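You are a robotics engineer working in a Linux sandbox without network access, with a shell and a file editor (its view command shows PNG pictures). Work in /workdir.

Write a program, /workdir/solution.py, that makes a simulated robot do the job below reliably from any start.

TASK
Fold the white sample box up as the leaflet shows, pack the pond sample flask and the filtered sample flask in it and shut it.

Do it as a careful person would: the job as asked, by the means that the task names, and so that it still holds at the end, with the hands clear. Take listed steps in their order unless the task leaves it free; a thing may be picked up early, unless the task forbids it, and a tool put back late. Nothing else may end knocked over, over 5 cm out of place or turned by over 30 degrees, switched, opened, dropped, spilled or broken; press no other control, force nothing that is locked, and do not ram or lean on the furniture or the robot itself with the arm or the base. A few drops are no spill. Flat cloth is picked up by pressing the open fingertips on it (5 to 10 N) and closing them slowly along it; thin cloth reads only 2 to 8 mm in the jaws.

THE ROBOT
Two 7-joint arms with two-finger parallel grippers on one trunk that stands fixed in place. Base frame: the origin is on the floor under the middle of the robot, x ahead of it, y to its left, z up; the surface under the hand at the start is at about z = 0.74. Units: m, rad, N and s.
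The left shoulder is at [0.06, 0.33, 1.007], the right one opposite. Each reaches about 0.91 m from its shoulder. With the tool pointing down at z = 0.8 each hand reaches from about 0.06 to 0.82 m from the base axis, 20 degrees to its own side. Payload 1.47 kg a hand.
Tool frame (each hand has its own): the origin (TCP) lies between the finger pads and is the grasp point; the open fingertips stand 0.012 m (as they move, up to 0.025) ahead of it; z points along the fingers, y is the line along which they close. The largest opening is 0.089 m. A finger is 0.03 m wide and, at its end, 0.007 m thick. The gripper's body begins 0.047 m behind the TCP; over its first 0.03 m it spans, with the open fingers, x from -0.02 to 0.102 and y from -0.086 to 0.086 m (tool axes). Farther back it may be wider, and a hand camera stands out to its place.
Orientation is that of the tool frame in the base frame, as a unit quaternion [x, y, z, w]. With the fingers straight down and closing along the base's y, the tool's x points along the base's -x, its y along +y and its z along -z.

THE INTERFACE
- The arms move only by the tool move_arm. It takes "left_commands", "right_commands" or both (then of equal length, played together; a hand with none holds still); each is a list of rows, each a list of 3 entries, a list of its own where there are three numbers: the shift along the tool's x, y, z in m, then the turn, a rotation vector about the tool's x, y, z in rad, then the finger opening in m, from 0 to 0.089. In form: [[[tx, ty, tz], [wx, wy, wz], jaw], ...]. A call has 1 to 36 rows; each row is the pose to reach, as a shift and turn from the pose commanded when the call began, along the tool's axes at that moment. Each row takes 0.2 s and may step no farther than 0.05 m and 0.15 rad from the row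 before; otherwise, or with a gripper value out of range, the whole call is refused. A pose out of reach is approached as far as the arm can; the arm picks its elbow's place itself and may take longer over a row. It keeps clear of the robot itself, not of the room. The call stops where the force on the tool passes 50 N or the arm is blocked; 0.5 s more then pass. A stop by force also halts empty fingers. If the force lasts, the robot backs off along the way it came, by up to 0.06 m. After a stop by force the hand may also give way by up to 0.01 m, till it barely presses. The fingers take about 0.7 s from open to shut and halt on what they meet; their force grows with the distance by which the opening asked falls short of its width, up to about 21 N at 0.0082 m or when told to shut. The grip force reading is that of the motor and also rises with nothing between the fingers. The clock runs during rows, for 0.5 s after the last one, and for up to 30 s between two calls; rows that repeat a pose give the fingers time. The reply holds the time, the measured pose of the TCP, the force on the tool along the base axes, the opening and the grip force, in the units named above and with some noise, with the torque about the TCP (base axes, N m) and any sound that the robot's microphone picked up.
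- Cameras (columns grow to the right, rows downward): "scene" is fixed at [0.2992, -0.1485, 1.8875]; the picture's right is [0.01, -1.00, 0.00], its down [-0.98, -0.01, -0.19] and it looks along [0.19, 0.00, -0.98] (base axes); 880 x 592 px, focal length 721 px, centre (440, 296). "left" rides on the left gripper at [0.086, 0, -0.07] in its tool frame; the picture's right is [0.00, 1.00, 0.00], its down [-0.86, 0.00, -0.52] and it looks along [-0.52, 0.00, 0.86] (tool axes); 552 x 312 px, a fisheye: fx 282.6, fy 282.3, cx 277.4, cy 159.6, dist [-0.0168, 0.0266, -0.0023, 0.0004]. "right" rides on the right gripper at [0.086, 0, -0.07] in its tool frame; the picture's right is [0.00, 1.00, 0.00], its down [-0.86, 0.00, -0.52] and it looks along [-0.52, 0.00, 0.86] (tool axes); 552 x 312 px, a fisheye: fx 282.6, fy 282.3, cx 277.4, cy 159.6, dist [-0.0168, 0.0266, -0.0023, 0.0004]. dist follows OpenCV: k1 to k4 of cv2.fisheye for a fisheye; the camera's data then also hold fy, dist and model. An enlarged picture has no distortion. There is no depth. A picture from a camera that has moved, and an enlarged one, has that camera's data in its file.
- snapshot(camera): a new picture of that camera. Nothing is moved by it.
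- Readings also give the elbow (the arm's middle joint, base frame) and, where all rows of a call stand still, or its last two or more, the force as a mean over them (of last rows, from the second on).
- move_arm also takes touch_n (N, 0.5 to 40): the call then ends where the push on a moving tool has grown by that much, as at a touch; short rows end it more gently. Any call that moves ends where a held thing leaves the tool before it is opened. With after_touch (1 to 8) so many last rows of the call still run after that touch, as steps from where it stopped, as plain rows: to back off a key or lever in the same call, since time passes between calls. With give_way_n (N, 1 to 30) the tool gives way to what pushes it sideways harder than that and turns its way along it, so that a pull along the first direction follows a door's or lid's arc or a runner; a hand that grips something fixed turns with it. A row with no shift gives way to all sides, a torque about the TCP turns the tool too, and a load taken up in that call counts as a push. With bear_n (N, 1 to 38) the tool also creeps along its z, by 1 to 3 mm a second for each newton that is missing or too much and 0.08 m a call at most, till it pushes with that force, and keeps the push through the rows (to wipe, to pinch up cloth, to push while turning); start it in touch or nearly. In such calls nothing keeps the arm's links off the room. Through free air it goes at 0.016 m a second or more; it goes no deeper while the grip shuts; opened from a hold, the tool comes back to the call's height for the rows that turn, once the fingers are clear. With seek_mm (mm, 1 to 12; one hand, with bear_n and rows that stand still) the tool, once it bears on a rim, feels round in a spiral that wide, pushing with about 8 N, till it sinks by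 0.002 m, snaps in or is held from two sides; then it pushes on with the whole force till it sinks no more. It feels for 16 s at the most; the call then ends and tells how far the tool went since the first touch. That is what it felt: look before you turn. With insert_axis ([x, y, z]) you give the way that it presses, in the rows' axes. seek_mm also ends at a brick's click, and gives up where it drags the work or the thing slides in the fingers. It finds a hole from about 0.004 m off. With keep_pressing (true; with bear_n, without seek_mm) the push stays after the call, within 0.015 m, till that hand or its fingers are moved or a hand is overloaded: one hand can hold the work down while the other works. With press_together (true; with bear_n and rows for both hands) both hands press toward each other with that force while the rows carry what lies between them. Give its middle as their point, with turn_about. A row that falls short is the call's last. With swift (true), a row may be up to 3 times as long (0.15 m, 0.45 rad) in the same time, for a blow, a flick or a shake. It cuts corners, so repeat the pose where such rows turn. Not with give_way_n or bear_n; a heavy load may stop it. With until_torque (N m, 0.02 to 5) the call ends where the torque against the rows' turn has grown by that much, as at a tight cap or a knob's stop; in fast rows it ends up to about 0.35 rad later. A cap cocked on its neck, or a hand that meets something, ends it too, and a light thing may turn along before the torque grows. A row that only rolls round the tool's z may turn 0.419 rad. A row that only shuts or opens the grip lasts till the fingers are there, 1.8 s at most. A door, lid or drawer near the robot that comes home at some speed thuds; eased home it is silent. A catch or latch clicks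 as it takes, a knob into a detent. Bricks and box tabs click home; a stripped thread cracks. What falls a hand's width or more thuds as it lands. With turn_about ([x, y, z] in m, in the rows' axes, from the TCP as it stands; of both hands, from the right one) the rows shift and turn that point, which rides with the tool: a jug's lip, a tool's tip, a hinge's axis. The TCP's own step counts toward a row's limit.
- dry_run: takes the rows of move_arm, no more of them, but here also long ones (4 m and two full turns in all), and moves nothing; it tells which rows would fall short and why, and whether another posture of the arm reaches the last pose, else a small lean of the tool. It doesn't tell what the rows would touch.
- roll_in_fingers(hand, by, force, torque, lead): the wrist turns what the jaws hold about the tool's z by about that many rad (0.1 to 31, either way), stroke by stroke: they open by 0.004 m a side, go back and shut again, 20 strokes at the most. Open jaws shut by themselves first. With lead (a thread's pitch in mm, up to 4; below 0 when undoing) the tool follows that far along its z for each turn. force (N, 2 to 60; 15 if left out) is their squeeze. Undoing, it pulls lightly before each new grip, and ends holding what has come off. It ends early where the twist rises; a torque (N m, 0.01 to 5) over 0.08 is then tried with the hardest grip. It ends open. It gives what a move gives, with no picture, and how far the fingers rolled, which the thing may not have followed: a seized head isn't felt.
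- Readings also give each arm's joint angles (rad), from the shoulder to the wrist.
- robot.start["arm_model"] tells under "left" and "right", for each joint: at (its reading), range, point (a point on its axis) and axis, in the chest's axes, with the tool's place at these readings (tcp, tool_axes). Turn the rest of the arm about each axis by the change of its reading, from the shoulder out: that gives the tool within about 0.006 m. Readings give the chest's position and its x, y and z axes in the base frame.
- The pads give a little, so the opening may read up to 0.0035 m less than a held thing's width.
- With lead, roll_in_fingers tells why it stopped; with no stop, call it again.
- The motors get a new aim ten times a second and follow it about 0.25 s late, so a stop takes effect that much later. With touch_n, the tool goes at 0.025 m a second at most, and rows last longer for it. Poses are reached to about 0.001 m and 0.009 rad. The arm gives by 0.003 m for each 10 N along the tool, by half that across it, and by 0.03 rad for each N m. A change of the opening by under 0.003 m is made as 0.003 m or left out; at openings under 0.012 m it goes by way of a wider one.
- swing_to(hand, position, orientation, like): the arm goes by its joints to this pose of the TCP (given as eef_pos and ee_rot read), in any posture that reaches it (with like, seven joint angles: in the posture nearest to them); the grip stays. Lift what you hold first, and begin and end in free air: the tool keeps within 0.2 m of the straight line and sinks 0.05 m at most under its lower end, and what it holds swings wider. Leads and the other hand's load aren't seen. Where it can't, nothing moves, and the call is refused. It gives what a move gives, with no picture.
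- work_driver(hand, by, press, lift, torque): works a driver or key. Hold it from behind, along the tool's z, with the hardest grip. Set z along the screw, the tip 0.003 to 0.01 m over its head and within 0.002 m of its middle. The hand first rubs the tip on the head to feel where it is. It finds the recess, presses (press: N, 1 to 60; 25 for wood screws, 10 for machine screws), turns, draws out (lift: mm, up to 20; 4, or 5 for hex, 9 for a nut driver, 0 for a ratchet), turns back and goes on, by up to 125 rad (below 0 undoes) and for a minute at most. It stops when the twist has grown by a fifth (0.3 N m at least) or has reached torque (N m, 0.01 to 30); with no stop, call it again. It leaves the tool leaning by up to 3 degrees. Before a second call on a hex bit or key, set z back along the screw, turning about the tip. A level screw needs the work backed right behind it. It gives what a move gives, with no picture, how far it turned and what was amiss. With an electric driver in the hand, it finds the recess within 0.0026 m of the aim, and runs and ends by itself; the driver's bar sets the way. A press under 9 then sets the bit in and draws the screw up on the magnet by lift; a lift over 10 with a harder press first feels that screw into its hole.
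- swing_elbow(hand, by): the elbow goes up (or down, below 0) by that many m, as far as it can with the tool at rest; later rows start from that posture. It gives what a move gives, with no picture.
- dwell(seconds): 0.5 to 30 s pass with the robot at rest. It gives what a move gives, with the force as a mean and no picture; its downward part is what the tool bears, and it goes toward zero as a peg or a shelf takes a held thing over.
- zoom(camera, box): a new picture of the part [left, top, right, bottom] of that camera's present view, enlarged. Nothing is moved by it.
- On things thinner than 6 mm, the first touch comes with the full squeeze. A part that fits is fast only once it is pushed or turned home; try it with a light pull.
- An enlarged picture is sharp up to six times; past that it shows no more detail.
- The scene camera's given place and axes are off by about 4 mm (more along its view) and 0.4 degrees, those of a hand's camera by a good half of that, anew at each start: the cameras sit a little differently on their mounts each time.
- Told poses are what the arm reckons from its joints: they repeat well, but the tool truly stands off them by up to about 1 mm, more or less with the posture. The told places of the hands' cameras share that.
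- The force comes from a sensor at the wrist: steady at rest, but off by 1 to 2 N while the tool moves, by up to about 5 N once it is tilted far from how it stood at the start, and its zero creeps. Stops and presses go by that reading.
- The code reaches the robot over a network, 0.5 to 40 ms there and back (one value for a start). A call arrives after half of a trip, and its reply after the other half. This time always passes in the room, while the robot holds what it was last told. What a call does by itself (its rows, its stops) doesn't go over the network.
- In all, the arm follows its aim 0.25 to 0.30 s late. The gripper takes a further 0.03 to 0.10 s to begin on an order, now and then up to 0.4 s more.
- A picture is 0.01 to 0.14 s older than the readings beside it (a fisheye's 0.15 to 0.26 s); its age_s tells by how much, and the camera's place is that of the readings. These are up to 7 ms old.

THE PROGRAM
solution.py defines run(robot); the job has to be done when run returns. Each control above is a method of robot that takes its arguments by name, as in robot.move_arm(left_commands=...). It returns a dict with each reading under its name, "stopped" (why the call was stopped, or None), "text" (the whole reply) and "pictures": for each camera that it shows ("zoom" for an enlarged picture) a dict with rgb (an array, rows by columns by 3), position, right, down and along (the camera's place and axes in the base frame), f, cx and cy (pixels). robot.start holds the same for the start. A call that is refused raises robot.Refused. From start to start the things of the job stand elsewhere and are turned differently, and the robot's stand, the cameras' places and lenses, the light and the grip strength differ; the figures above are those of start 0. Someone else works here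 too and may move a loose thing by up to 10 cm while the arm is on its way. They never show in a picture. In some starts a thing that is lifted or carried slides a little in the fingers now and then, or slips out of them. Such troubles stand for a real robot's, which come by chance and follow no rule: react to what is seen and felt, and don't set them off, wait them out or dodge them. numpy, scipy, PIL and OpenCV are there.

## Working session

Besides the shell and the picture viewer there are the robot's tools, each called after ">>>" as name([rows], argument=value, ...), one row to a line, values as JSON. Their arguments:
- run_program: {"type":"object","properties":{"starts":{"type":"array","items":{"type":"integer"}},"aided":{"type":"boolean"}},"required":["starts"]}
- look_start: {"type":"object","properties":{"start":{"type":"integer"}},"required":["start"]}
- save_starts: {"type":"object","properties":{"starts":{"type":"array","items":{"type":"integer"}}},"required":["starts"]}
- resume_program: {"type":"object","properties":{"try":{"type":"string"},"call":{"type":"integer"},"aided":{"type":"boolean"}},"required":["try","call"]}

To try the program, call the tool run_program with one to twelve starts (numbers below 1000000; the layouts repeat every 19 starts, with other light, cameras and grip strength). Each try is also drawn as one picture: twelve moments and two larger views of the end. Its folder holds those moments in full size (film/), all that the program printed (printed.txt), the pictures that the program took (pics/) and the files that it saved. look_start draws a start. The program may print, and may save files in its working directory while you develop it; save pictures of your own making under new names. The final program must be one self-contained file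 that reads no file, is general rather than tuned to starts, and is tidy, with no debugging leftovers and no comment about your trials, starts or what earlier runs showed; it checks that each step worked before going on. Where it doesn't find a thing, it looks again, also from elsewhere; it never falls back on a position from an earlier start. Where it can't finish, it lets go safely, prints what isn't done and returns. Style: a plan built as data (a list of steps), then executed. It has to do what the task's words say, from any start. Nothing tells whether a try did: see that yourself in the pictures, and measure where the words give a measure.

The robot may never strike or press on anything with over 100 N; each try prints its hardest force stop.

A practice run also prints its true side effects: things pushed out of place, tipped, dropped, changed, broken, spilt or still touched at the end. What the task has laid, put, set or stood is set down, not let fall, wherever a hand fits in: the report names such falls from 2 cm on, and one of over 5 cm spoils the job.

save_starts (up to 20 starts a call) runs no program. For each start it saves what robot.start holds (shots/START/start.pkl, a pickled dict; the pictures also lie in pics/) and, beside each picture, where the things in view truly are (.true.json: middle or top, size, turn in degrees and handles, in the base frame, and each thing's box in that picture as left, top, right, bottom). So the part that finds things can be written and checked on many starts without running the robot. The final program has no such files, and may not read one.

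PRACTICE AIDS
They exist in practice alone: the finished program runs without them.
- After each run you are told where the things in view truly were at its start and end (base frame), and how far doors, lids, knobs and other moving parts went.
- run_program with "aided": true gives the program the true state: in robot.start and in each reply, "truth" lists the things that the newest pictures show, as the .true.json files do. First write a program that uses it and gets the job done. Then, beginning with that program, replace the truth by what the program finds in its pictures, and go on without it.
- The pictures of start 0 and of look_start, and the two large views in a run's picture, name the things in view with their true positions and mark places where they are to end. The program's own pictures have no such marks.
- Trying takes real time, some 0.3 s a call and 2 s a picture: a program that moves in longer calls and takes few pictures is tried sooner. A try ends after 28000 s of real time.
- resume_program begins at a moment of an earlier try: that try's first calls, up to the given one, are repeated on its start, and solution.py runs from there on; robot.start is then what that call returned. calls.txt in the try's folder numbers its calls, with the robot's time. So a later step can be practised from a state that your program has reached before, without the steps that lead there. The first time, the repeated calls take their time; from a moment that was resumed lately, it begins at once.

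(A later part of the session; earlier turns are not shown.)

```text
start 3008: the program ran to its end; ended at 1085 s after 593 calls; force stops 0; side effects: none; picture: runs/084_start3008/film.png
truly, at the start (base frame, m): white sample box middle [0.519, -0.224, 0.741], turned 154.0 degrees; pond sample flask middle [0.468, 0.059, 0.749], turned 55.0 degrees; white sample box inside top [0.519, -0.226, 0.743], turned 154.0 degrees; filtered sample flask middle [0.364, -0.008, 0.749], turned 162.0 degrees; white sample box left back ear middle [0.58, -0.363, 0.741], turned to 0.0 degrees (shut 90.0, open 0.0); white sample box back wall middle [0.475, -0.315, 0.741], turned to -0.0 degrees (shut 90.0, open 0.0); white sample box left lid wing middle [0.524, -0.45, 0.741], turned to 0.0 degrees (shut 90.0, open 0.0); white sample box left side middle [0.623, -0.276, 0.741], turned to -0.0 degrees (shut 90.0, open 0.0); white sample box lid middle [0.432, -0.401, 0.741], turned to -0.0 degrees (shut 90.0, open 0.0); white sample box right back ear middle [0.372, -0.261, 0.741], turned to 0.0 degrees (shut 90.0, open 0.0); white sample box lid flap middle [0.392, -0.483, 0.741], turned to -0.0 degrees (shut 90.0, open 0.0); white sample box right lid wing middle [0.337, -0.358, 0.741], turned to 0.0 degrees (shut 90.0, open 0.0); white sample box left front ear middle [0.666, -0.188, 0.741], turned to -0.0 degrees (shut 90.0, open 0.0); white sample box right side middle [0.415, -0.173, 0.741], turned to -0.0 degrees (shut 90.0, open 0.0); white sample box front wall middle [0.564, -0.134, 0.741], turned to -0.0 degrees (shut 90.0, open 0.0); white sample box wall top middle [0.579, -0.104, 0.741], turned to -0.0 degrees (shut 90.0, open 0.0)
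truly, at the end (base frame, m): white sample box wall top middle [0.459, -0.011, 0.801], turned to 85.2 degrees (shut 90.0, open 0.0); white sample box lid middle [0.458, -0.087, 0.801], turned to 92.1 degrees (shut 90.0, open 0.0); white sample box lid flap middle [0.459, -0.019, 0.776], turned to 87.7 degrees (shut 90.0, open 0.0); white sample box inner wall middle [0.459, -0.015, 0.772], turned to 94.1 degrees (shut 90.0, open 0.0); white sample box front wall middle [0.459, -0.008, 0.771], turned to 89.5 degrees (shut 90.0, open 0.0); white sample box right lid wing middle [0.375, -0.082, 0.778], turned to 89.4 degrees (shut 90.0, open 0.0); white sample box right side middle [0.371, -0.078, 0.771], turned to 89.3 degrees (shut 90.0, open 0.0); white sample box left side middle [0.545, -0.081, 0.771], turned to 89.3 degrees (shut 90.0, open 0.0); white sample box back wall middle [0.456, -0.152, 0.771], turned to 87.9 degrees (shut 90.0, open 0.0); box leaflet middle [0.818, -0.148, 0.873], turned -98.0 degrees
truly, parts that move: white sample box left back ear turns from 90 (shut) to 0 (open) degrees: 0 at the start, -13 to 145.6 on the way, 89.5 at the end; white sample box back wall turns from 90 (shut) to 0 (open) degrees: -0 at the start, -1.2 to 90.4 on the way, 87.9 at the end; white sample box left lid wing turns from 90 (shut) to 0 (open) degrees: 0 at the start, 0 to 155.8 on the way, 92.6 at the end; white sample box left side turns from 90 (shut) to 0 (open) degrees: -0 at the start, -0 to 141.1 on the way, 89.3 at the end; white sample box lid turns from 90 (shut) to 0 (open) degrees: -0 at the start, -0.5 to 92.1 on the way, 92.1 at the end; white sample box right back ear turns from 90 (shut) to 0 (open) degrees: 0 at the start, -14 to 145.7 on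 the way, 89.5 at the end; white sample box lid flap turns from 90 (shut) to 0 (open) degrees: -0 at the start, -0 to 113.9 on the way, 87.7 at the end; white sample box right lid wing turns from 90 (shut) to 0 (open) degrees: 0 at the start, 0 to 151.7 on the way, 89.4 at the end
The box is folded and shut, with both flasks in it.

start 3009: the program ran to its end; ended at 980 s after 522 calls; force stops 0; side effects: none; picture: runs/084_start3009/film.png
truly, at the start (base frame, m): white sample box middle [0.51, -0.201, 0.741], turned -152.0 degrees; pond sample flask middle [0.517, 0.107, 0.749], turned 128.0 degrees; white sample box inside top [0.51, -0.202, 0.743], turned -152.0 degrees; filtered sample flask middle [0.629, 0.042, 0.749], turned 58.0 degrees; white sample box right side middle [0.407, -0.256, 0.741], turned to -0.0 degrees (shut 90.0, open 0.0); white sample box right front ear middle [0.361, -0.17, 0.741], turned to -0.0 degrees (shut 90.0, open 0.0); white sample box front wall middle [0.462, -0.112, 0.741], turned to -0.0 degrees (shut 90.0, open 0.0); white sample box right back ear middle [0.453, -0.342, 0.741], turned to 0.0 degrees (shut 90.0, open 0.0); white sample box wall top middle [0.446, -0.083, 0.741], turned to -0.0 degrees (shut 90.0, open 0.0); white sample box back wall middle [0.557, -0.29, 0.741], turned to -0.0 degrees (shut 90.0, open 0.0); white sample box inner wall middle [0.431, -0.054, 0.741], turned to -0.0 degrees (shut 90.0, open 0.0); white sample box left side middle [0.612, -0.146, 0.741], turned to -0.0 degrees (shut 90.0, open 0.0); white sample box left front ear middle [0.566, -0.06, 0.741], turned to -0.0 degrees (shut 90.0, open 0.0); white sample box right lid wing middle [0.513, -0.427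, 0.741], turned to 0.0 degrees (shut 90.0, open 0.0); white sample box lid middle [0.603, -0.375, 0.741], turned to -0.0 degrees (shut 90.0, open 0.0); white sample box left back ear middle [0.658, -0.232, 0.741], turned to 0.0 degrees (shut 90.0, open 0.0)
truly, at the end (base frame, m): white sample box wall top middle [0.458, -0.011, 0.801], turned to 84.3 degrees (shut 90.0, open 0.0); white sample box lid middle [0.458, -0.086, 0.8], turned to 92.3 degrees (shut 90.0, open 0.0); white sample box lid flap middle [0.458, -0.019, 0.775], turned to 87.6 degrees (shut 90.0, open 0.0); white sample box inner wall middle [0.458, -0.014, 0.772], turned to 95.0 degrees (shut 90.0, open 0.0); white sample box front wall middle [0.458, -0.007, 0.771], turned to 89.5 degrees (shut 90.0, open 0.0); white sample box right lid wing middle [0.376, -0.082, 0.778], turned to 89.3 degrees (shut 90.0, open 0.0); white sample box right side middle [0.371, -0.078, 0.771], turned to 89.3 degrees (shut 90.0, open 0.0); white sample box left side middle [0.545, -0.08, 0.771], turned to 89.3 degrees (shut 90.0, open 0.0); white sample box back wall middle [0.457, -0.152, 0.771], turned to 87.9 degrees (shut 90.0, open 0.0); box leaflet middle [0.825, -0.143, 0.873], turned -86.0 degrees
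truly, parts that move: white sample box right side turns from 90 (shut) to 0 (open) degrees: -0 at the start, -0.1 to 141 on the way, 89.3 at the end; white sample box right front ear turns from 90 (shut) to 0 (open) degrees: -0 at the start, -12.8 to 146.4 on the way, 89.6 at the end; white sample box front wall turns from 90 (shut) to 0 (open) degrees: -0 at the start, -0.8 to 90.5 on the way, 89.5 at the end; white sample box right back ear turns from 90 (shut) to 0 (open) degrees: 0 at the start, -12.7 to 146.5 on the way, 89.5 at the end; white sample box wall top turns from 90 (shut) to 0 (open) degrees: -0 at the start, -0.5 to 86.9 on the way, 84.3 at the end; white sample box back wall turns from 90 (shut) to 0 (open) degrees: -0 at the start, -1.2 to 90.4 on the way, 87.9 at the end; white sample box inner wall turns from 90 (shut) to 0 (open) degrees: -0 at the start, -0 to 124.3 on the way, 95 at the end; white sample box left side turns from 90 (shut) to 0 (open) degrees: -0 at the start, -0 to 140.6 on the way, 89.3 at the end
The box is folded and shut, with both flasks in it.

start 3010: the program ran to its end; ended at 1051 s after 533 calls; force stops 0; side effects: none; picture: runs/084_start3010/film.png
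truly, at the start (base frame, m): white sample box middle [0.537, 0.027, 0.741], turned -168.0 degrees; pond sample flask middle [0.729, 0.17, 0.749], turned -31.0 degrees; white sample box inside top [0.537, 0.025, 0.743], turned -168.0 degrees; filtered sample flask middle [0.769, 0.263, 0.749], turned 21.0 degrees; white sample box right back ear middle [0.443, -0.092, 0.741], turned to 0.0 degrees (shut 90.0, open 0.0); white sample box right side middle [0.423, 0.004, 0.741], turned to -0.0 degrees (shut 90.0, open 0.0); white sample box right lid wing middle [0.475, -0.19, 0.741], turned to 0.0 degrees (shut 90.0, open 0.0); white sample box back wall middle [0.557, -0.072, 0.741], turned to -0.0 degrees (shut 90.0, open 0.0); white sample box inner wall middle [0.503, 0.19, 0.741], turned to -0.0 degrees (shut 90.0, open 0.0); white sample box lid middle [0.577, -0.166, 0.741], turned to -0.0 degrees (shut 90.0, open 0.0); white sample box wall top middle [0.509, 0.159, 0.741], turned to -0.0 degrees (shut 90.0, open 0.0); white sample box right front ear middle [0.403, 0.099, 0.741], turned to -0.0 degrees (shut 90.0, open 0.0); white sample box left front ear middle [0.63, 0.146, 0.741], turned to -0.0 degrees (shut 90.0, open 0.0); white sample box front wall middle [0.516, 0.126, 0.741], turned to -0.0 degrees (shut 90.0, open 0.0); white sample box lid flap middle [0.595, -0.255, 0.741], turned to -0.0 degrees (shut 90.0, open 0.0); white sample box left back ear middle [0.67, -0.045, 0.741], turned to 0.0 degrees (shut 90.0, open 0.0)
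truly, at the end (base frame, m): white sample box wall top middle [0.5, 0.019, 0.801], turned to 84.4 degrees (shut 90.0, open 0.0); white sample box lid middle [0.5, -0.057, 0.801], turned to 91.9 degrees (shut 90.0, open 0.0); white sample box lid flap middle [0.5, 0.01, 0.776], turned to 87.9 degrees (shut 90.0, open 0.0); white sample box inner wall middle [0.5, 0.015, 0.772], turned to 94.9 degrees (shut 90.0, open 0.0); white sample box front wall middle [0.5, 0.022, 0.771], turned to 89.5 degrees (shut 90.0, open 0.0); white sample box right side middle [0.413, -0.05, 0.771], turned to 89.3 degrees (shut 90.0, open 0.0); white sample box left side middle [0.587, -0.05, 0.771], turned to 89.3 degrees (shut 90.0, open 0.0); white sample box back wall middle [0.5, -0.123, 0.771], turned to 87.9 degrees (shut 90.0, open 0.0)
truly, parts that move: white sample box right back ear turns from 90 (shut) to 0 (open) degrees: 0 at the start, -8.8 to 146.7 on the way, 89.4 at the end; white sample box right side turns from 90 (shut) to 0 (open) degrees: -0 at the start, -0.2 to 139.1 on the way, 89.3 at the end; white sample box right lid wing turns from 90 (shut) to 0 (open) degrees: 0 at the start, -0.4 to 149.6 on the way, 88.6 at the end; white sample box back wall turns from 90 (shut) to 0 (open) degrees: -0 at the start, -1.2 to 90.4 on the way, 87.9 at the end; white sample box inner wall turns from 90 (shut) to 0 (open) degrees: -0 at the start, -0 to 125.5 on the way, 94.9 at the end; white sample box lid turns from 90 (shut) to 0 (open) degrees: -0 at the start, -0.7 to 91.9 on the way, 91.9 at the end; white sample box wall top turns from 90 (shut) to 0 (open) degrees: -0 at the start, -0.5 to 86.7 on the way, 84.4 at the end; white sample box right front ear turns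 from 90 (shut) to 0 (open) degrees: -0 at the start, -8.9 to 146.2 on the way, 89.6 at the end
The box is folded and shut, with both flasks in it.

start 3011: the program ran to its end; ended at 1029 s after 549 calls; force stops 0; side effects: none; picture: runs/084_start3011/film.png
truly, at the start (base frame, m): white sample box middle [0.422, -0.188, 0.741], turned -147.0 degrees; pond sample flask middle [0.624, 0.024, 0.749], turned 70.0 degrees; white sample box inside top [0.423, -0.19, 0.743], turned -147.0 degrees; filtered sample flask middle [0.406, 0.077, 0.749], turned 51.0 degrees; white sample box left front ear middle [0.467, -0.043, 0.741], turned to -0.0 degrees (shut 90.0, open 0.0); white sample box right lid wing middle [0.443, -0.413, 0.741], turned to 0.0 degrees (shut 90.0, open 0.0); white sample box right back ear middle [0.377, -0.333, 0.741], turned to 0.0 degrees (shut 90.0, open 0.0); white sample box lid middle [0.529, -0.354, 0.741], turned to -0.0 degrees (shut 90.0, open 0.0); white sample box back wall middle [0.477, -0.273, 0.741], turned to -0.0 degrees (shut 90.0, open 0.0); white sample box inner wall middle [0.332, -0.048, 0.741], turned to -0.0 degrees (shut 90.0, open 0.0); white sample box wall top middle [0.35, -0.075, 0.741], turned to -0.0 degrees (shut 90.0, open 0.0); white sample box lid flap middle [0.578, -0.431, 0.741], turned to -0.0 degrees (shut 90.0, open 0.0); white sample box front wall middle [0.368, -0.103, 0.741], turned to -0.0 degrees (shut 90.0, open 0.0); white sample box right side middle [0.325, -0.251, 0.741], turned to -0.0 degrees (shut 90.0, open 0.0); white sample box left side middle [0.52, -0.125, 0.741], turned to -0.0 degrees (shut 90.0, open 0.0); white sample box left lid wing middle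 [0.618, -0.301, 0.741], turned to 0.0 degrees (shut 90.0, open 0.0)
truly, at the end (base frame, m): white sample box wall top middle [0.46, -0.01, 0.801], turned to 85.2 degrees (shut 90.0, open 0.0); white sample box lid middle [0.46, -0.084, 0.799], turned to 91.1 degrees (shut 90.0, open 0.0); white sample box lid flap middle [0.46, -0.018, 0.773], turned to 89.1 degrees (shut 90.0, open 0.0); white sample box inner wall middle [0.46, -0.014, 0.772], turned to 94.1 degrees (shut 90.0, open 0.0); white sample box front wall middle [0.46, -0.007, 0.771], turned to 89.5 degrees (shut 90.0, open 0.0); white sample box right lid wing middle [0.377, -0.081, 0.777], turned to 89.5 degrees (shut 90.0, open 0.0); white sample box left side middle [0.546, -0.079, 0.771], turned to 89.3 degrees (shut 90.0, open 0.0); white sample box right side middle [0.373, -0.078, 0.771], turned to 89.3 degrees (shut 90.0, open 0.0); white sample box back wall middle [0.459, -0.151, 0.771], turned to 90.0 degrees (shut 90.0, open 0.0); box leaflet middle [0.812, -0.209, 0.873], turned -78.0 degrees
truly, parts that move: white sample box left front ear turns from 90 (shut) to 0 (open) degrees: -0 at the start, -13.6 to 145.8 on the way, 89.6 at the end; white sample box right lid wing turns from 90 (shut) to 0 (open) degrees: 0 at the start, 0 to 151.8 on the way, 89.5 at the end; white sample box right back ear turns from 90 (shut) to 0 (open) degrees: 0 at the start, -13.2 to 146 on the way, 89.6 at the end; white sample box lid turns from 90 (shut) to 0 (open) degrees: -0 at the start, -0.6 to 91.1 on the way, 91.1 at the end; white sample box back wall turns from 90 (shut) to 0 (open) degrees: -0 at the start, -1.2 to 90.4 on the way, 90 at the end; white sample box inner wall turns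 from 90 (shut) to 0 (open) degrees: -0 at the start, -0 to 123.6 on the way, 94.1 at the end; white sample box wall top turns from 90 (shut) to 0 (open) degrees: -0 at the start, -0.1 to 87.7 on the way, 85.2 at the end; white sample box lid flap turns from 90 (shut) to 0 (open) degrees: -0 at the start, -0 to 112.8 on the way, 89.1 at the end
The box is folded and shut, with both flasks in it.

start 3013: the program ran to its end; ended at 1092 s after 576 calls; force stops 1, the hardest at 50 N; side effects: none; picture: runs/084_start3013/film.png
truly, at the start (base frame, m): white sample box middle [0.531, -0.184, 0.741], turned -158.0 degrees; pond sample flask middle [0.422, 0.18, 0.749], turned 166.0 degrees; white sample box inside top [0.532, -0.186, 0.743], turned -158.0 degrees; filtered sample flask middle [0.645, 0.091, 0.749], turned -164.0 degrees; white sample box right side middle [0.424, -0.229, 0.741], turned to -0.0 degrees (shut 90.0, open 0.0); white sample box right back ear middle [0.462, -0.319, 0.741], turned to 0.0 degrees (shut 90.0, open 0.0); white sample box back wall middle [0.57, -0.278, 0.741], turned to -0.0 degrees (shut 90.0, open 0.0); white sample box right front ear middle [0.387, -0.138, 0.741], turned to -0.0 degrees (shut 90.0, open 0.0); white sample box inner wall middle [0.468, -0.03, 0.741], turned to -0.0 degrees (shut 90.0, open 0.0); white sample box right lid wing middle [0.512, -0.409, 0.741], turned to 0.0 degrees (shut 90.0, open 0.0); white sample box wall top middle [0.48, -0.06, 0.741], turned to -0.0 degrees (shut 90.0, open 0.0); white sample box front wall middle [0.493, -0.091, 0.741], turned to -0.0 degrees (shut 90.0, open 0.0); white sample box lid middle [0.607, -0.366, 0.741], turned to -0.0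 degrees (shut 90.0, open 0.0); white sample box left front ear middle [0.601, -0.05, 0.741], turned to -0.0 degrees (shut 90.0, open 0.0); white sample box left side middle [0.639, -0.14, 0.741], turned to -0.0 degrees (shut 90.0, open 0.0); white sample box left back ear middle [0.676, -0.23, 0.741], turned to 0.0 degrees (shut 90.0, open 0.0)
truly, at the end (base frame, m): white sample box wall top middle [0.447, -0.007, 0.801], turned to 84.4 degrees (shut 90.0, open 0.0); white sample box lid middle [0.447, -0.082, 0.799], turned to 92.9 degrees (shut 90.0, open 0.0); white sample box inner wall middle [0.447, -0.011, 0.772], turned to 94.8 degrees (shut 90.0, open 0.0); white sample box lid flap middle [0.447, -0.015, 0.772], turned to 87.1 degrees (shut 90.0, open 0.0); white sample box front wall middle [0.447, -0.004, 0.771], turned to 89.5 degrees (shut 90.0, open 0.0); white sample box right lid wing middle [0.364, -0.079, 0.777], turned to 89.8 degrees (shut 90.0, open 0.0); white sample box right side middle [0.36, -0.075, 0.771], turned to 89.5 degrees (shut 90.0, open 0.0); white sample box left side middle [0.533, -0.076, 0.771], turned to 89.5 degrees (shut 90.0, open 0.0); white sample box back wall middle [0.446, -0.148, 0.771], turned to 88.6 degrees (shut 90.0, open 0.0); box leaflet middle [0.85, -0.097, 0.873], turned -95.0 degrees
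truly, parts that move: white sample box right side turns from 90 (shut) to 0 (open) degrees: -0 at the start, -0.2 to 139.7 on the way, 89.5 at the end; white sample box right back ear turns from 90 (shut) to 0 (open) degrees: 0 at the start, -10.1 to 147.1 on the way, 90 at the end; white sample box back wall turns from 90 (shut) to 0 (open) degrees: -0 at the start, -1.2 to 90.4 on the way, 88.6 at the end; white sample box right front ear turns from 90 (shut) to 0 (open) degrees: -0 at the start, -10.2 to 146 on the way, 89.6 at the end; white sample box inner wall turns from 90 (shut) to 0 (open) degrees: -0 at the start, -0 to 124.8 on the way, 94.8 at the end; white sample box right lid wing turns from 90 (shut) to 0 (open) degrees: 0 at the start, -0.5 to 151.2 on the way, 89.8 at the end; white sample box wall top turns from 90 (shut) to 0 (open) degrees: -0 at the start, -0.4 to 87.4 on the way, 84.4 at the end; white sample box front wall turns from 90 (shut) to 0 (open) degrees: -0 at the start, -1.5 to 90.5 on the way, 89.5 at the end
Trying to turn in the back ears: a move was cut short (stopped in row 12 (left hand): the force on the tool passed its limit at 50 N (the readings are from after the stop); the commanded pose is now the measured one).
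Trying to pack the filtered sample flask: carrying the filtered sample flask was cut short (stopped in row 5 (left hand): the held thing left the tool; the commanded pose is now the measured one).
The box is folded and shut, with both flasks in it.

start 3015: the program ran to its end; ended at 1132 s after 584 calls; force stops 0; side effects: none; picture: runs/084_start3015/film.png
truly, at the start (base frame, m): white sample box middle [0.59, -0.145, 0.741], turned -167.0 degrees; pond sample flask middle [0.466, 0.214, 0.749], turned 58.0 degrees; white sample box inside top [0.591, -0.147, 0.743], turned -167.0 degrees; filtered sample flask middle [0.707, 0.106, 0.749], turned -17.0 degrees; white sample box right side middle [0.477, -0.171, 0.741], turned to -0.0 degrees (shut 90.0, open 0.0); white sample box right back ear middle [0.498, -0.266, 0.741], turned to 0.0 degrees (shut 90.0, open 0.0); white sample box right front ear middle [0.456, -0.075, 0.741], turned to -0.0 degrees (shut 90.0, open 0.0); white sample box back wall middle [0.612, -0.244, 0.741], turned to -0.0 degrees (shut 90.0, open 0.0); white sample box front wall middle [0.568, -0.046, 0.741], turned to -0.0 degrees (shut 90.0, open 0.0); white sample box inner wall middle [0.554, 0.017, 0.741], turned to -0.0 degrees (shut 90.0, open 0.0); white sample box right lid wing middle [0.533, -0.364, 0.741], turned to 0.0 degrees (shut 90.0, open 0.0); white sample box wall top middle [0.561, -0.014, 0.741], turned to -0.0 degrees (shut 90.0, open 0.0); white sample box lid middle [0.633, -0.338, 0.741], turned to -0.0 degrees (shut 90.0, open 0.0); white sample box left side middle [0.704, -0.12, 0.741], turned to -0.0 degrees (shut 90.0, open 0.0)
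truly, at the end (base frame, m): white sample box middle [0.501, -0.048, 0.741], turned 179.0 degrees; white sample box wall top middle [0.502, 0.02, 0.801], turned to 84.4 degrees (shut 90.0, open 0.0); white sample box lid middle [0.501, -0.055, 0.8], turned to 92.5 degrees (shut 90.0, open 0.0); white sample box lid flap middle [0.502, 0.012, 0.775], turned to 87.4 degrees (shut 90.0, open 0.0); white sample box inner wall middle [0.502, 0.016, 0.772], turned to 94.9 degrees (shut 90.0, open 0.0); white sample box front wall middle [0.502, 0.024, 0.771], turned to 89.5 degrees (shut 90.0, open 0.0); white sample box right lid wing middle [0.418, -0.051, 0.778], turned to 89.3 degrees (shut 90.0, open 0.0); white sample box right side middle [0.414, -0.047, 0.771], turned to 89.4 degrees (shut 90.0, open 0.0); white sample box left side middle [0.588, -0.049, 0.771], turned to 89.4 degrees (shut 90.0, open 0.0); white sample box back wall middle [0.5, -0.121, 0.771], turned to 87.9 degrees (shut 90.0, open 0.0)
truly, parts that move: white sample box right side turns from 90 (shut) to 0 (open) degrees: -0 at the start, -0.1 to 140.2 on the way, 89.4 at the end; white sample box right back ear turns from 90 (shut) to 0 (open) degrees: 0 at the start, -11.1 to 146.1 on the way, 89.5 at the end; white sample box right front ear turns from 90 (shut) to 0 (open) degrees: -0 at the start, -11.1 to 145.8 on the way, 89.6 at the end; white sample box back wall turns from 90 (shut) to 0 (open) degrees: -0 at the start, -1.6 to 90.4 on the way, 87.9 at the end; white sample box front wall turns from 90 (shut) to 0 (open) degrees: -0 at the start, -0.8 to 90.5 on the way, 89.5 at the end; white sample box inner wall turns from 90 (shut) to 0 (open) degrees: -0 at the start, -0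 to 124.8 on the way, 94.9 at the end; white sample box right lid wing turns from 90 (shut) to 0 (open) degrees: 0 at the start, -0.3 to 150.2 on the way, 89.3 at the end; white sample box wall top turns from 90 (shut) to 0 (open) degrees: -0 at the start, -0 to 86.9 on the way, 84.4 at the end
The box is folded and shut, with both flasks in it.

start 3016: the program ran to its end; ended at 1099 s after 577 calls; force stops 0; side effects: none; picture: runs/084_start3016/film.png
truly, at the start (base frame, m): white sample box middle [0.482, -0.246, 0.741], turned 153.0 degrees; pond sample flask middle [0.409, 0.017, 0.749], turned -120.0 degrees; white sample box inside top [0.481, -0.247, 0.743], turned 153.0 degrees; filtered sample flask middle [0.572, 0.055, 0.749], turned 87.0 degrees; white sample box right back ear middle [0.335, -0.28, 0.741], turned to 0.0 degrees (shut 90.0, open 0.0); white sample box right side middle [0.379, -0.193, 0.741], turned to -0.0 degrees (shut 90.0, open 0.0); white sample box back wall middle [0.436, -0.336, 0.741], turned to -0.0 degrees (shut 90.0, open 0.0); white sample box right front ear middle [0.423, -0.106, 0.741], turned to -0.0 degrees (shut 90.0, open 0.0); white sample box right lid wing middle [0.299, -0.378, 0.741], turned to 0.0 degrees (shut 90.0, open 0.0); white sample box lid middle [0.393, -0.422, 0.741], turned to 0.0 degrees (shut 90.0, open 0.0); white sample box front wall middle [0.528, -0.155, 0.741], turned to -0.0 degrees (shut 90.0, open 0.0); white sample box inner wall middle [0.557, -0.097, 0.741], turned to -0.0 degrees (shut 90.0, open 0.0); white sample box left back ear middle [0.541, -0.385, 0.741], turned to 0.0 degrees (shut 90.0, open 0.0); white sample box wall top middle [0.543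, -0.126, 0.741], turned to -0.0 degrees (shut 90.0, open 0.0); white sample box left side middle [0.586, -0.298, 0.741], turned to -0.0 degrees (shut 90.0, open 0.0); white sample box left lid wing middle [0.484, -0.472, 0.741], turned to 0.0 degrees (shut 90.0, open 0.0)
truly, at the end (base frame, m): white sample box wall top middle [0.458, -0.008, 0.801], turned to 86.4 degrees (shut 90.0, open 0.0); white sample box lid middle [0.458, -0.083, 0.8], turned to 92.7 degrees (shut 90.0, open 0.0); white sample box lid flap middle [0.458, -0.016, 0.774], turned to 87.1 degrees (shut 90.0, open 0.0); white sample box inner wall middle [0.458, -0.011, 0.772], turned to 92.9 degrees (shut 90.0, open 0.0); white sample box front wall middle [0.458, -0.004, 0.771], turned to 89.5 degrees (shut 90.0, open 0.0); white sample box right lid wing middle [0.376, -0.08, 0.778], turned to 89.1 degrees (shut 90.0, open 0.0); white sample box left side middle [0.545, -0.076, 0.771], turned to 89.4 degrees (shut 90.0, open 0.0); white sample box right side middle [0.371, -0.076, 0.771], turned to 89.4 degrees (shut 90.0, open 0.0); white sample box back wall middle [0.458, -0.149, 0.771], turned to 87.9 degrees (shut 90.0, open 0.0); box leaflet middle [0.771, -0.247, 0.873], turned -83.0 degrees
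truly, parts that move: white sample box right back ear turns from 90 (shut) to 0 (open) degrees: 0 at the start, -11.5 to 146.5 on the way, 89.5 at the end; white sample box right side turns from 90 (shut) to 0 (open) degrees: -0 at the start, -0.1 to 140.4 on the way, 89.4 at the end; white sample box back wall turns from 90 (shut) to 0 (open) degrees: -0 at the start, -1.3 to 90.4 on the way, 87.9 at the end; white sample box right front ear turns from 90 (shut) to 0 (open) degrees: -0 at the start, -11.5 to 145.9 on the way, 89.6 at the end; white sample box right lid wing turns from 90 (shut) to 0 (open) degrees: 0 at the start, 0 to 150.2 on the way, 89.1 at the end; white sample box lid turns from 90 (shut) to 0 (open) degrees: 0 at the start, -0.6 to 92.7 on the way, 92.7 at the end; white sample box front wall turns from 90 (shut) to 0 (open) degrees: -0 at the start, -1.7 to 90.5 on the way, 89.5 at the end; white sample box inner wall turns from 90 (shut) to 0 (open) degrees: -0 at the start, -0 to 123.6 on the way, 92.9 at the end
The box is folded and shut, with both flasks in it.

start 3018: the program ran to its end; ended at 1029 s after 542 calls; force stops 1, the hardest at 50 N; side effects: none; picture: runs/084_start3018/film.png
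truly, at the start (base frame, m): white sample box middle [0.556, -0.119, 0.741], turned 180.0 degrees; pond sample flask middle [0.41, 0.19, 0.749], turned -91.0 degrees; white sample box inside top [0.556, -0.121, 0.743], turned 180.0 degrees; filtered sample flask middle [0.585, 0.193, 0.749], turned -75.0 degrees; white sample box right side middle [0.439, -0.119, 0.741], turned to -0.0 degrees (shut 90.0, open 0.0); white sample box right back ear middle [0.439, -0.217, 0.741], turned to 0.0 degrees (shut 90.0, open 0.0); white sample box right front ear middle [0.44, -0.022, 0.741], turned to -0.0 degrees (shut 90.0, open 0.0); white sample box back wall middle [0.555, -0.221, 0.741], turned to -0.0 degrees (shut 90.0, open 0.0); white sample box front wall middle [0.556, -0.018, 0.741], turned to -0.0 degrees (shut 90.0, open 0.0); white sample box right lid wing middle [0.451, -0.32, 0.741], turned to 0.0 degrees (shut 90.0, open 0.0); white sample box wall top middle [0.556, 0.015, 0.741], turned to -0.0 degrees (shut 90.0, open 0.0); white sample box lid middle [0.555, -0.317, 0.741], turned to -0.0 degrees (shut 90.0, open 0.0); white sample box inner wall middle [0.556, 0.047, 0.741], turned to -0.0 degrees (shut 90.0, open 0.0); white sample box left side middle [0.672, -0.12, 0.741], turned to -0.0 degrees (shut 90.0, open 0.0); white sample box left back ear middle [0.671, -0.217, 0.741], turned to 0.0 degrees (shut 90.0, open 0.0); white sample box left front ear middle [0.672, -0.022, 0.741], turned to -0.0 degrees (shut 90.0, open 0.0)
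truly, at the end (base frame, m): white sample box wall top middle [0.464, -0.01, 0.801], turned to 85.1 degrees (shut 90.0, open 0.0); white sample box lid middle [0.466, -0.085, 0.8], turned to 92.6 degrees (shut 90.0, open 0.0); white sample box lid flap middle [0.464, -0.018, 0.774], turned to 87.3 degrees (shut 90.0, open 0.0); white sample box inner wall middle [0.464, -0.014, 0.772], turned to 94.1 degrees (shut 90.0, open 0.0); white sample box front wall middle [0.464, -0.006, 0.771], turned to 89.5 degrees (shut 90.0, open 0.0); white sample box right lid wing middle [0.383, -0.084, 0.778], turned to 89.2 degrees (shut 90.0, open 0.0); white sample box left side middle [0.552, -0.076, 0.771], turned to 89.4 degrees (shut 90.0, open 0.0); white sample box right side middle [0.379, -0.08, 0.771], turned to 89.4 degrees (shut 90.0, open 0.0); white sample box back wall middle [0.467, -0.151, 0.771], turned to 87.9 degrees (shut 90.0, open 0.0); box leaflet middle [0.832, -0.03, 0.873], turned -101.0 degrees
truly, parts that move: white sample box right side turns from 90 (shut) to 0 (open) degrees: -0 at the start, -0.1 to 140 on the way, 89.4 at the end; white sample box right back ear turns from 90 (shut) to 0 (open) degrees: 0 at the start, -10.7 to 146.4 on the way, 89.5 at the end; white sample box right front ear turns from 90 (shut) to 0 (open) degrees: -0 at the start, -10.8 to 147.2 on the way, 89.6 at the end; white sample box back wall turns from 90 (shut) to 0 (open) degrees: -0 at the start, -1.3 to 90.4 on the way, 87.9 at the end; white sample box front wall turns from 90 (shut) to 0 (open) degrees: -0 at the start, -1.3 to 90.5 on the way, 89.5 at the end; white sample box right lid wing turns from 90 (shut) to 0 (open) degrees: 0 at the start, 0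 to 150.1 on the way, 89.2 at the end; white sample box wall top turns from 90 (shut) to 0 (open) degrees: -0 at the start, -0.1 to 88 on the way, 85.1 at the end; white sample box lid turns from 90 (shut) to 0 (open) degrees: -0 at the start, -0.6 to 92.6 on the way, 92.6 at the end
Trying to lift the near wing: a move was cut short (stopped in row 2 (right hand): the force on the tool passed its limit at 50 N (the readings are from after the stop); the commanded pose is now the measured one).
The box is folded and shut, with both flasks in it.

start 3020: the program ran to its end; ended at 1041 s after 547 calls; force stops 0; side effects: none; picture: runs/084_start3020/film.png
truly, at the start (base frame, m): white sample box middle [0.616, -0.218, 0.741], turned -177.0 degrees; pond sample flask middle [0.501, 0.155, 0.749], turned -98.0 degrees; white sample box inside top [0.616, -0.22, 0.743], turned -177.0 degrees; filtered sample flask middle [0.7, 0.105, 0.749], turned 33.0 degrees; white sample box right back ear middle [0.506, -0.322, 0.741], turned to 0.0 degrees (shut 90.0, open 0.0); white sample box back wall middle [0.622, -0.32, 0.741], turned to -0.0 degrees (shut 90.0, open 0.0); white sample box right side middle [0.5, -0.225, 0.741], turned to -0.0 degrees (shut 90.0, open 0.0); white sample box right lid wing middle [0.524, -0.425, 0.741], turned to 0.0 degrees (shut 90.0, open 0.0); white sample box lid middle [0.627, -0.415, 0.741], turned to 0.0 degrees (shut 90.0, open 0.0); white sample box right front ear middle [0.495, -0.127, 0.741], turned to -0.0 degrees (shut 90.0, open 0.0); white sample box left back ear middle [0.738, -0.309, 0.741], turned to 0.0 degrees (shut 90.0, open 0.0); white sample box front wall middle [0.611, -0.117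, 0.741], turned to -0.0 degrees (shut 90.0, open 0.0); white sample box left side middle [0.732, -0.212, 0.741], turned to -0.0 degrees (shut 90.0, open 0.0); white sample box left lid wing middle [0.732, -0.413, 0.741], turned to 0.0 degrees (shut 90.0, open 0.0); white sample box lid flap middle [0.632, -0.507, 0.741], turned to -0.0 degrees (shut 90.0, open 0.0); white sample box wall top middle [0.609, -0.084, 0.741], turned to -0.0 degrees (shut 90.0, open 0.0)
truly, at the end (base frame, m): white sample box wall top middle [0.501, 0.02, 0.801], turned to 85.1 degrees (shut 90.0, open 0.0); white sample box lid middle [0.5, -0.056, 0.8], turned to 92.3 degrees (shut 90.0, open 0.0); white sample box lid flap middle [0.501, 0.011, 0.775], turned to 87.5 degrees (shut 90.0, open 0.0); white sample box inner wall middle [0.501, 0.016, 0.772], turned to 94.2 degrees (shut 90.0, open 0.0); white sample box front wall middle [0.501, 0.023, 0.771], turned to 89.5 degrees (shut 90.0, open 0.0); white sample box right lid wing middle [0.418, -0.052, 0.778], turned to 89.2 degrees (shut 90.0, open 0.0); white sample box right side middle [0.414, -0.048, 0.771], turned to 89.3 degrees (shut 90.0, open 0.0); white sample box left side middle [0.587, -0.05, 0.771], turned to 89.4 degrees (shut 90.0, open 0.0); white sample box back wall middle [0.5, -0.122, 0.771], turned to 87.9 degrees (shut 90.0, open 0.0); box leaflet middle [0.915, -0.304, 0.873], turned -81.0 degrees
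truly, parts that move: white sample box right back ear turns from 90 (shut) to 0 (open) degrees: 0 at the start, -9.8 to 152.9 on the way, 89.5 at the end; white sample box back wall turns from 90 (shut) to 0 (open) degrees: -0 at the start, -4.6 to 90.4 on the way, 87.9 at the end; white sample box right side turns from 90 (shut) to 0 (open) degrees: -0 at the start, -0.2 to 139.6 on the way, 89.3 at the end; white sample box right lid wing turns from 90 (shut) to 0 (open) degrees: 0 at the start, -0.3 to 150 on the way, 89.2 at the end; white sample box lid turns from 90 (shut) to 0 (open) degrees: 0 at the start, -0.6 to 92.3 on the way, 92.3 at the end; white sample box right front ear turns from 90 (shut) to 0 (open) degrees: -0 at the start, -9.8 to 154.1 on the way, 89.6 at the end; white sample box left back ear turns from 90 (shut) to 0 (open) degrees: 0 at the start, -12 to 145.7 on the way, 89.5 at the end; white sample box front wall turns from 90 (shut) to 0 (open) degrees: -0 at the start, -1 to 90.5 on the way, 89.5 at the end
Trying to pack the pond sample flask: carrying the pond sample flask was cut short (stopped in row 11 (left hand): the held thing left the tool; the commanded pose is now the measured one).
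The box is folded and shut, with both flasks in it.
```

```bash
cd /workdir; ls runs/084_start3020/pics | tail -22 | tr '\n' ' '; python3 - <<'EOF'
import glob,cv2,numpy as np
tiles=[]
for d in sorted(glob.glob('/workdir/runs/084_*')):
    L=sorted(glob.glob(d+'/pics/*left.png'))
    pair=[cv2.imread(L[-3])[20:300,130:430],cv2.imread(L[-1])[20:300,130:430]]
    im=cv2.resize(np.hstack(pair),None,fx=.7,fy=.7,interpolation=cv2.INTER_AREA)
    cv2.putText(im,d[-4:],(4,16),0,.55,(0,255,255),2); tiles.append(im)
cv2.imwrite('/workdir/a.png',np.vstack([np.hstack(tiles[i:i+3]) for i in range(0,12,3)]))
EOF
```

```text
544_left.json 544_left.png 553_left.json 553_left.png 558_left.json 558_left.png 559_right.json 559_right.png 563_left.json 563_left.png 568_left.json 568_left.png 577_left.json 577_left.png 582_left.json 582_left.png 583_right.json 583_right.png 603_left.json 603_left.png 604_right.json 604_right.png 
```

View /workdir/a.png

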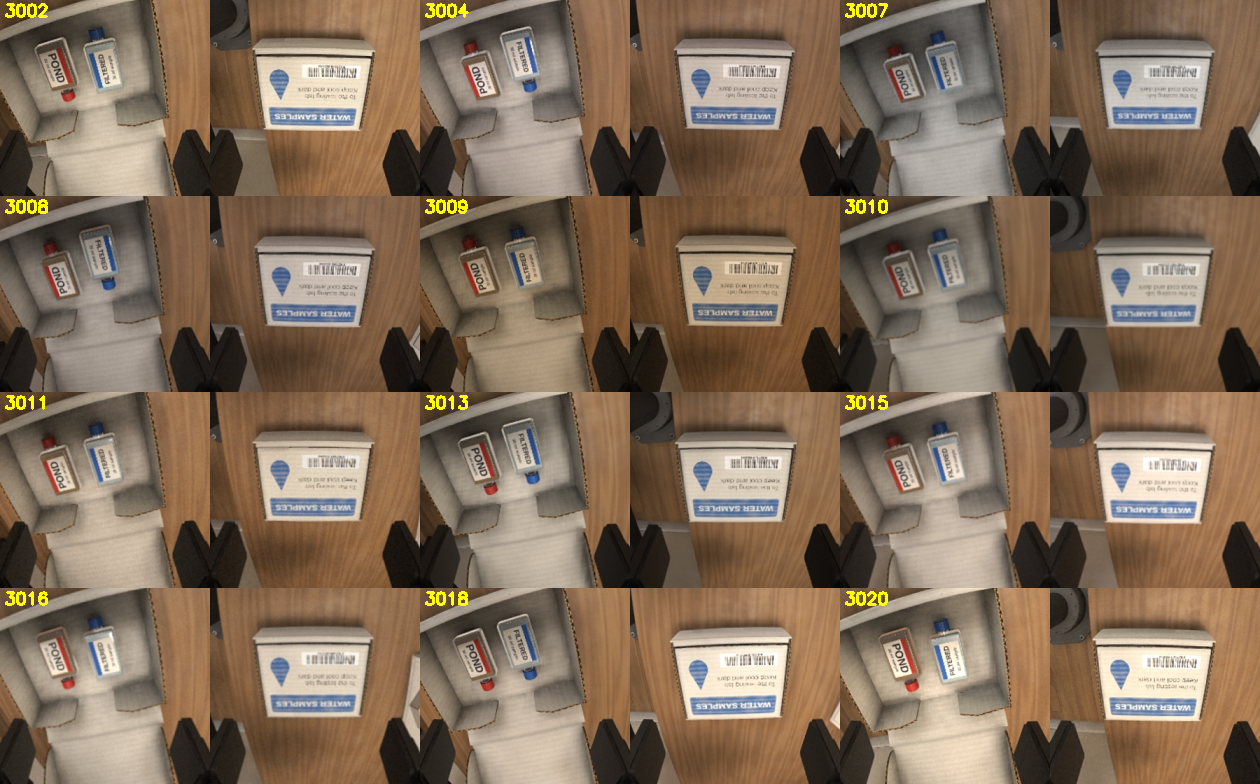

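```bash
cd /workdir; python3 - <<'EOF'
import glob,cv2,numpy as np,json
rows=[]
for s in (3004,3013,3020):
    L=sorted(glob.glob(f'/workdir/runs/084_start{s}/pics/*left.png'))[-13:-1]
    t=[]
    for f in L:
        im=cv2.resize(cv2.imread(f),(207,117),interpolation=cv2.INTER_AREA); cv2.putText(im,f'{s}:{f.split("/")[-1][:3]}',(3,13),0,.45,(0,255,255),1); t.append(im)
    rows+= [np.hstack(t[:6]),np.hstack(t[6:])]
cv2.imwrite('/workdir/a.png',np.vstack(rows))
EOF
cmp solution.py runs/084_start3020/solution.py && echo same
```

```text
same
```

View /workdir/a.png

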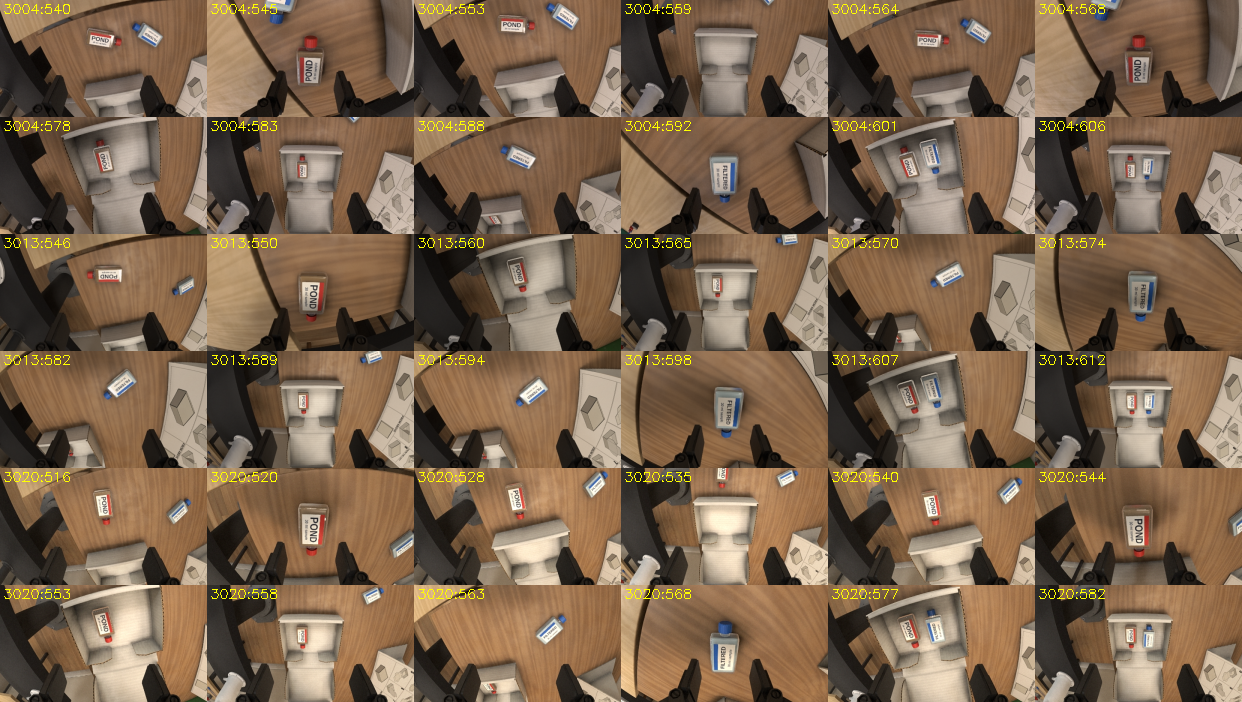

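```bash
cd /workdir && cmp solution.py old/solution_084.py && echo same && python3 -m py_compile solution.py && wc -l solution.py && grep -nE "open\(|truth|pickle|imwrite|\.save\(|np\.load|json" solution.py | head
```

```text
same
1236 solution.py
```

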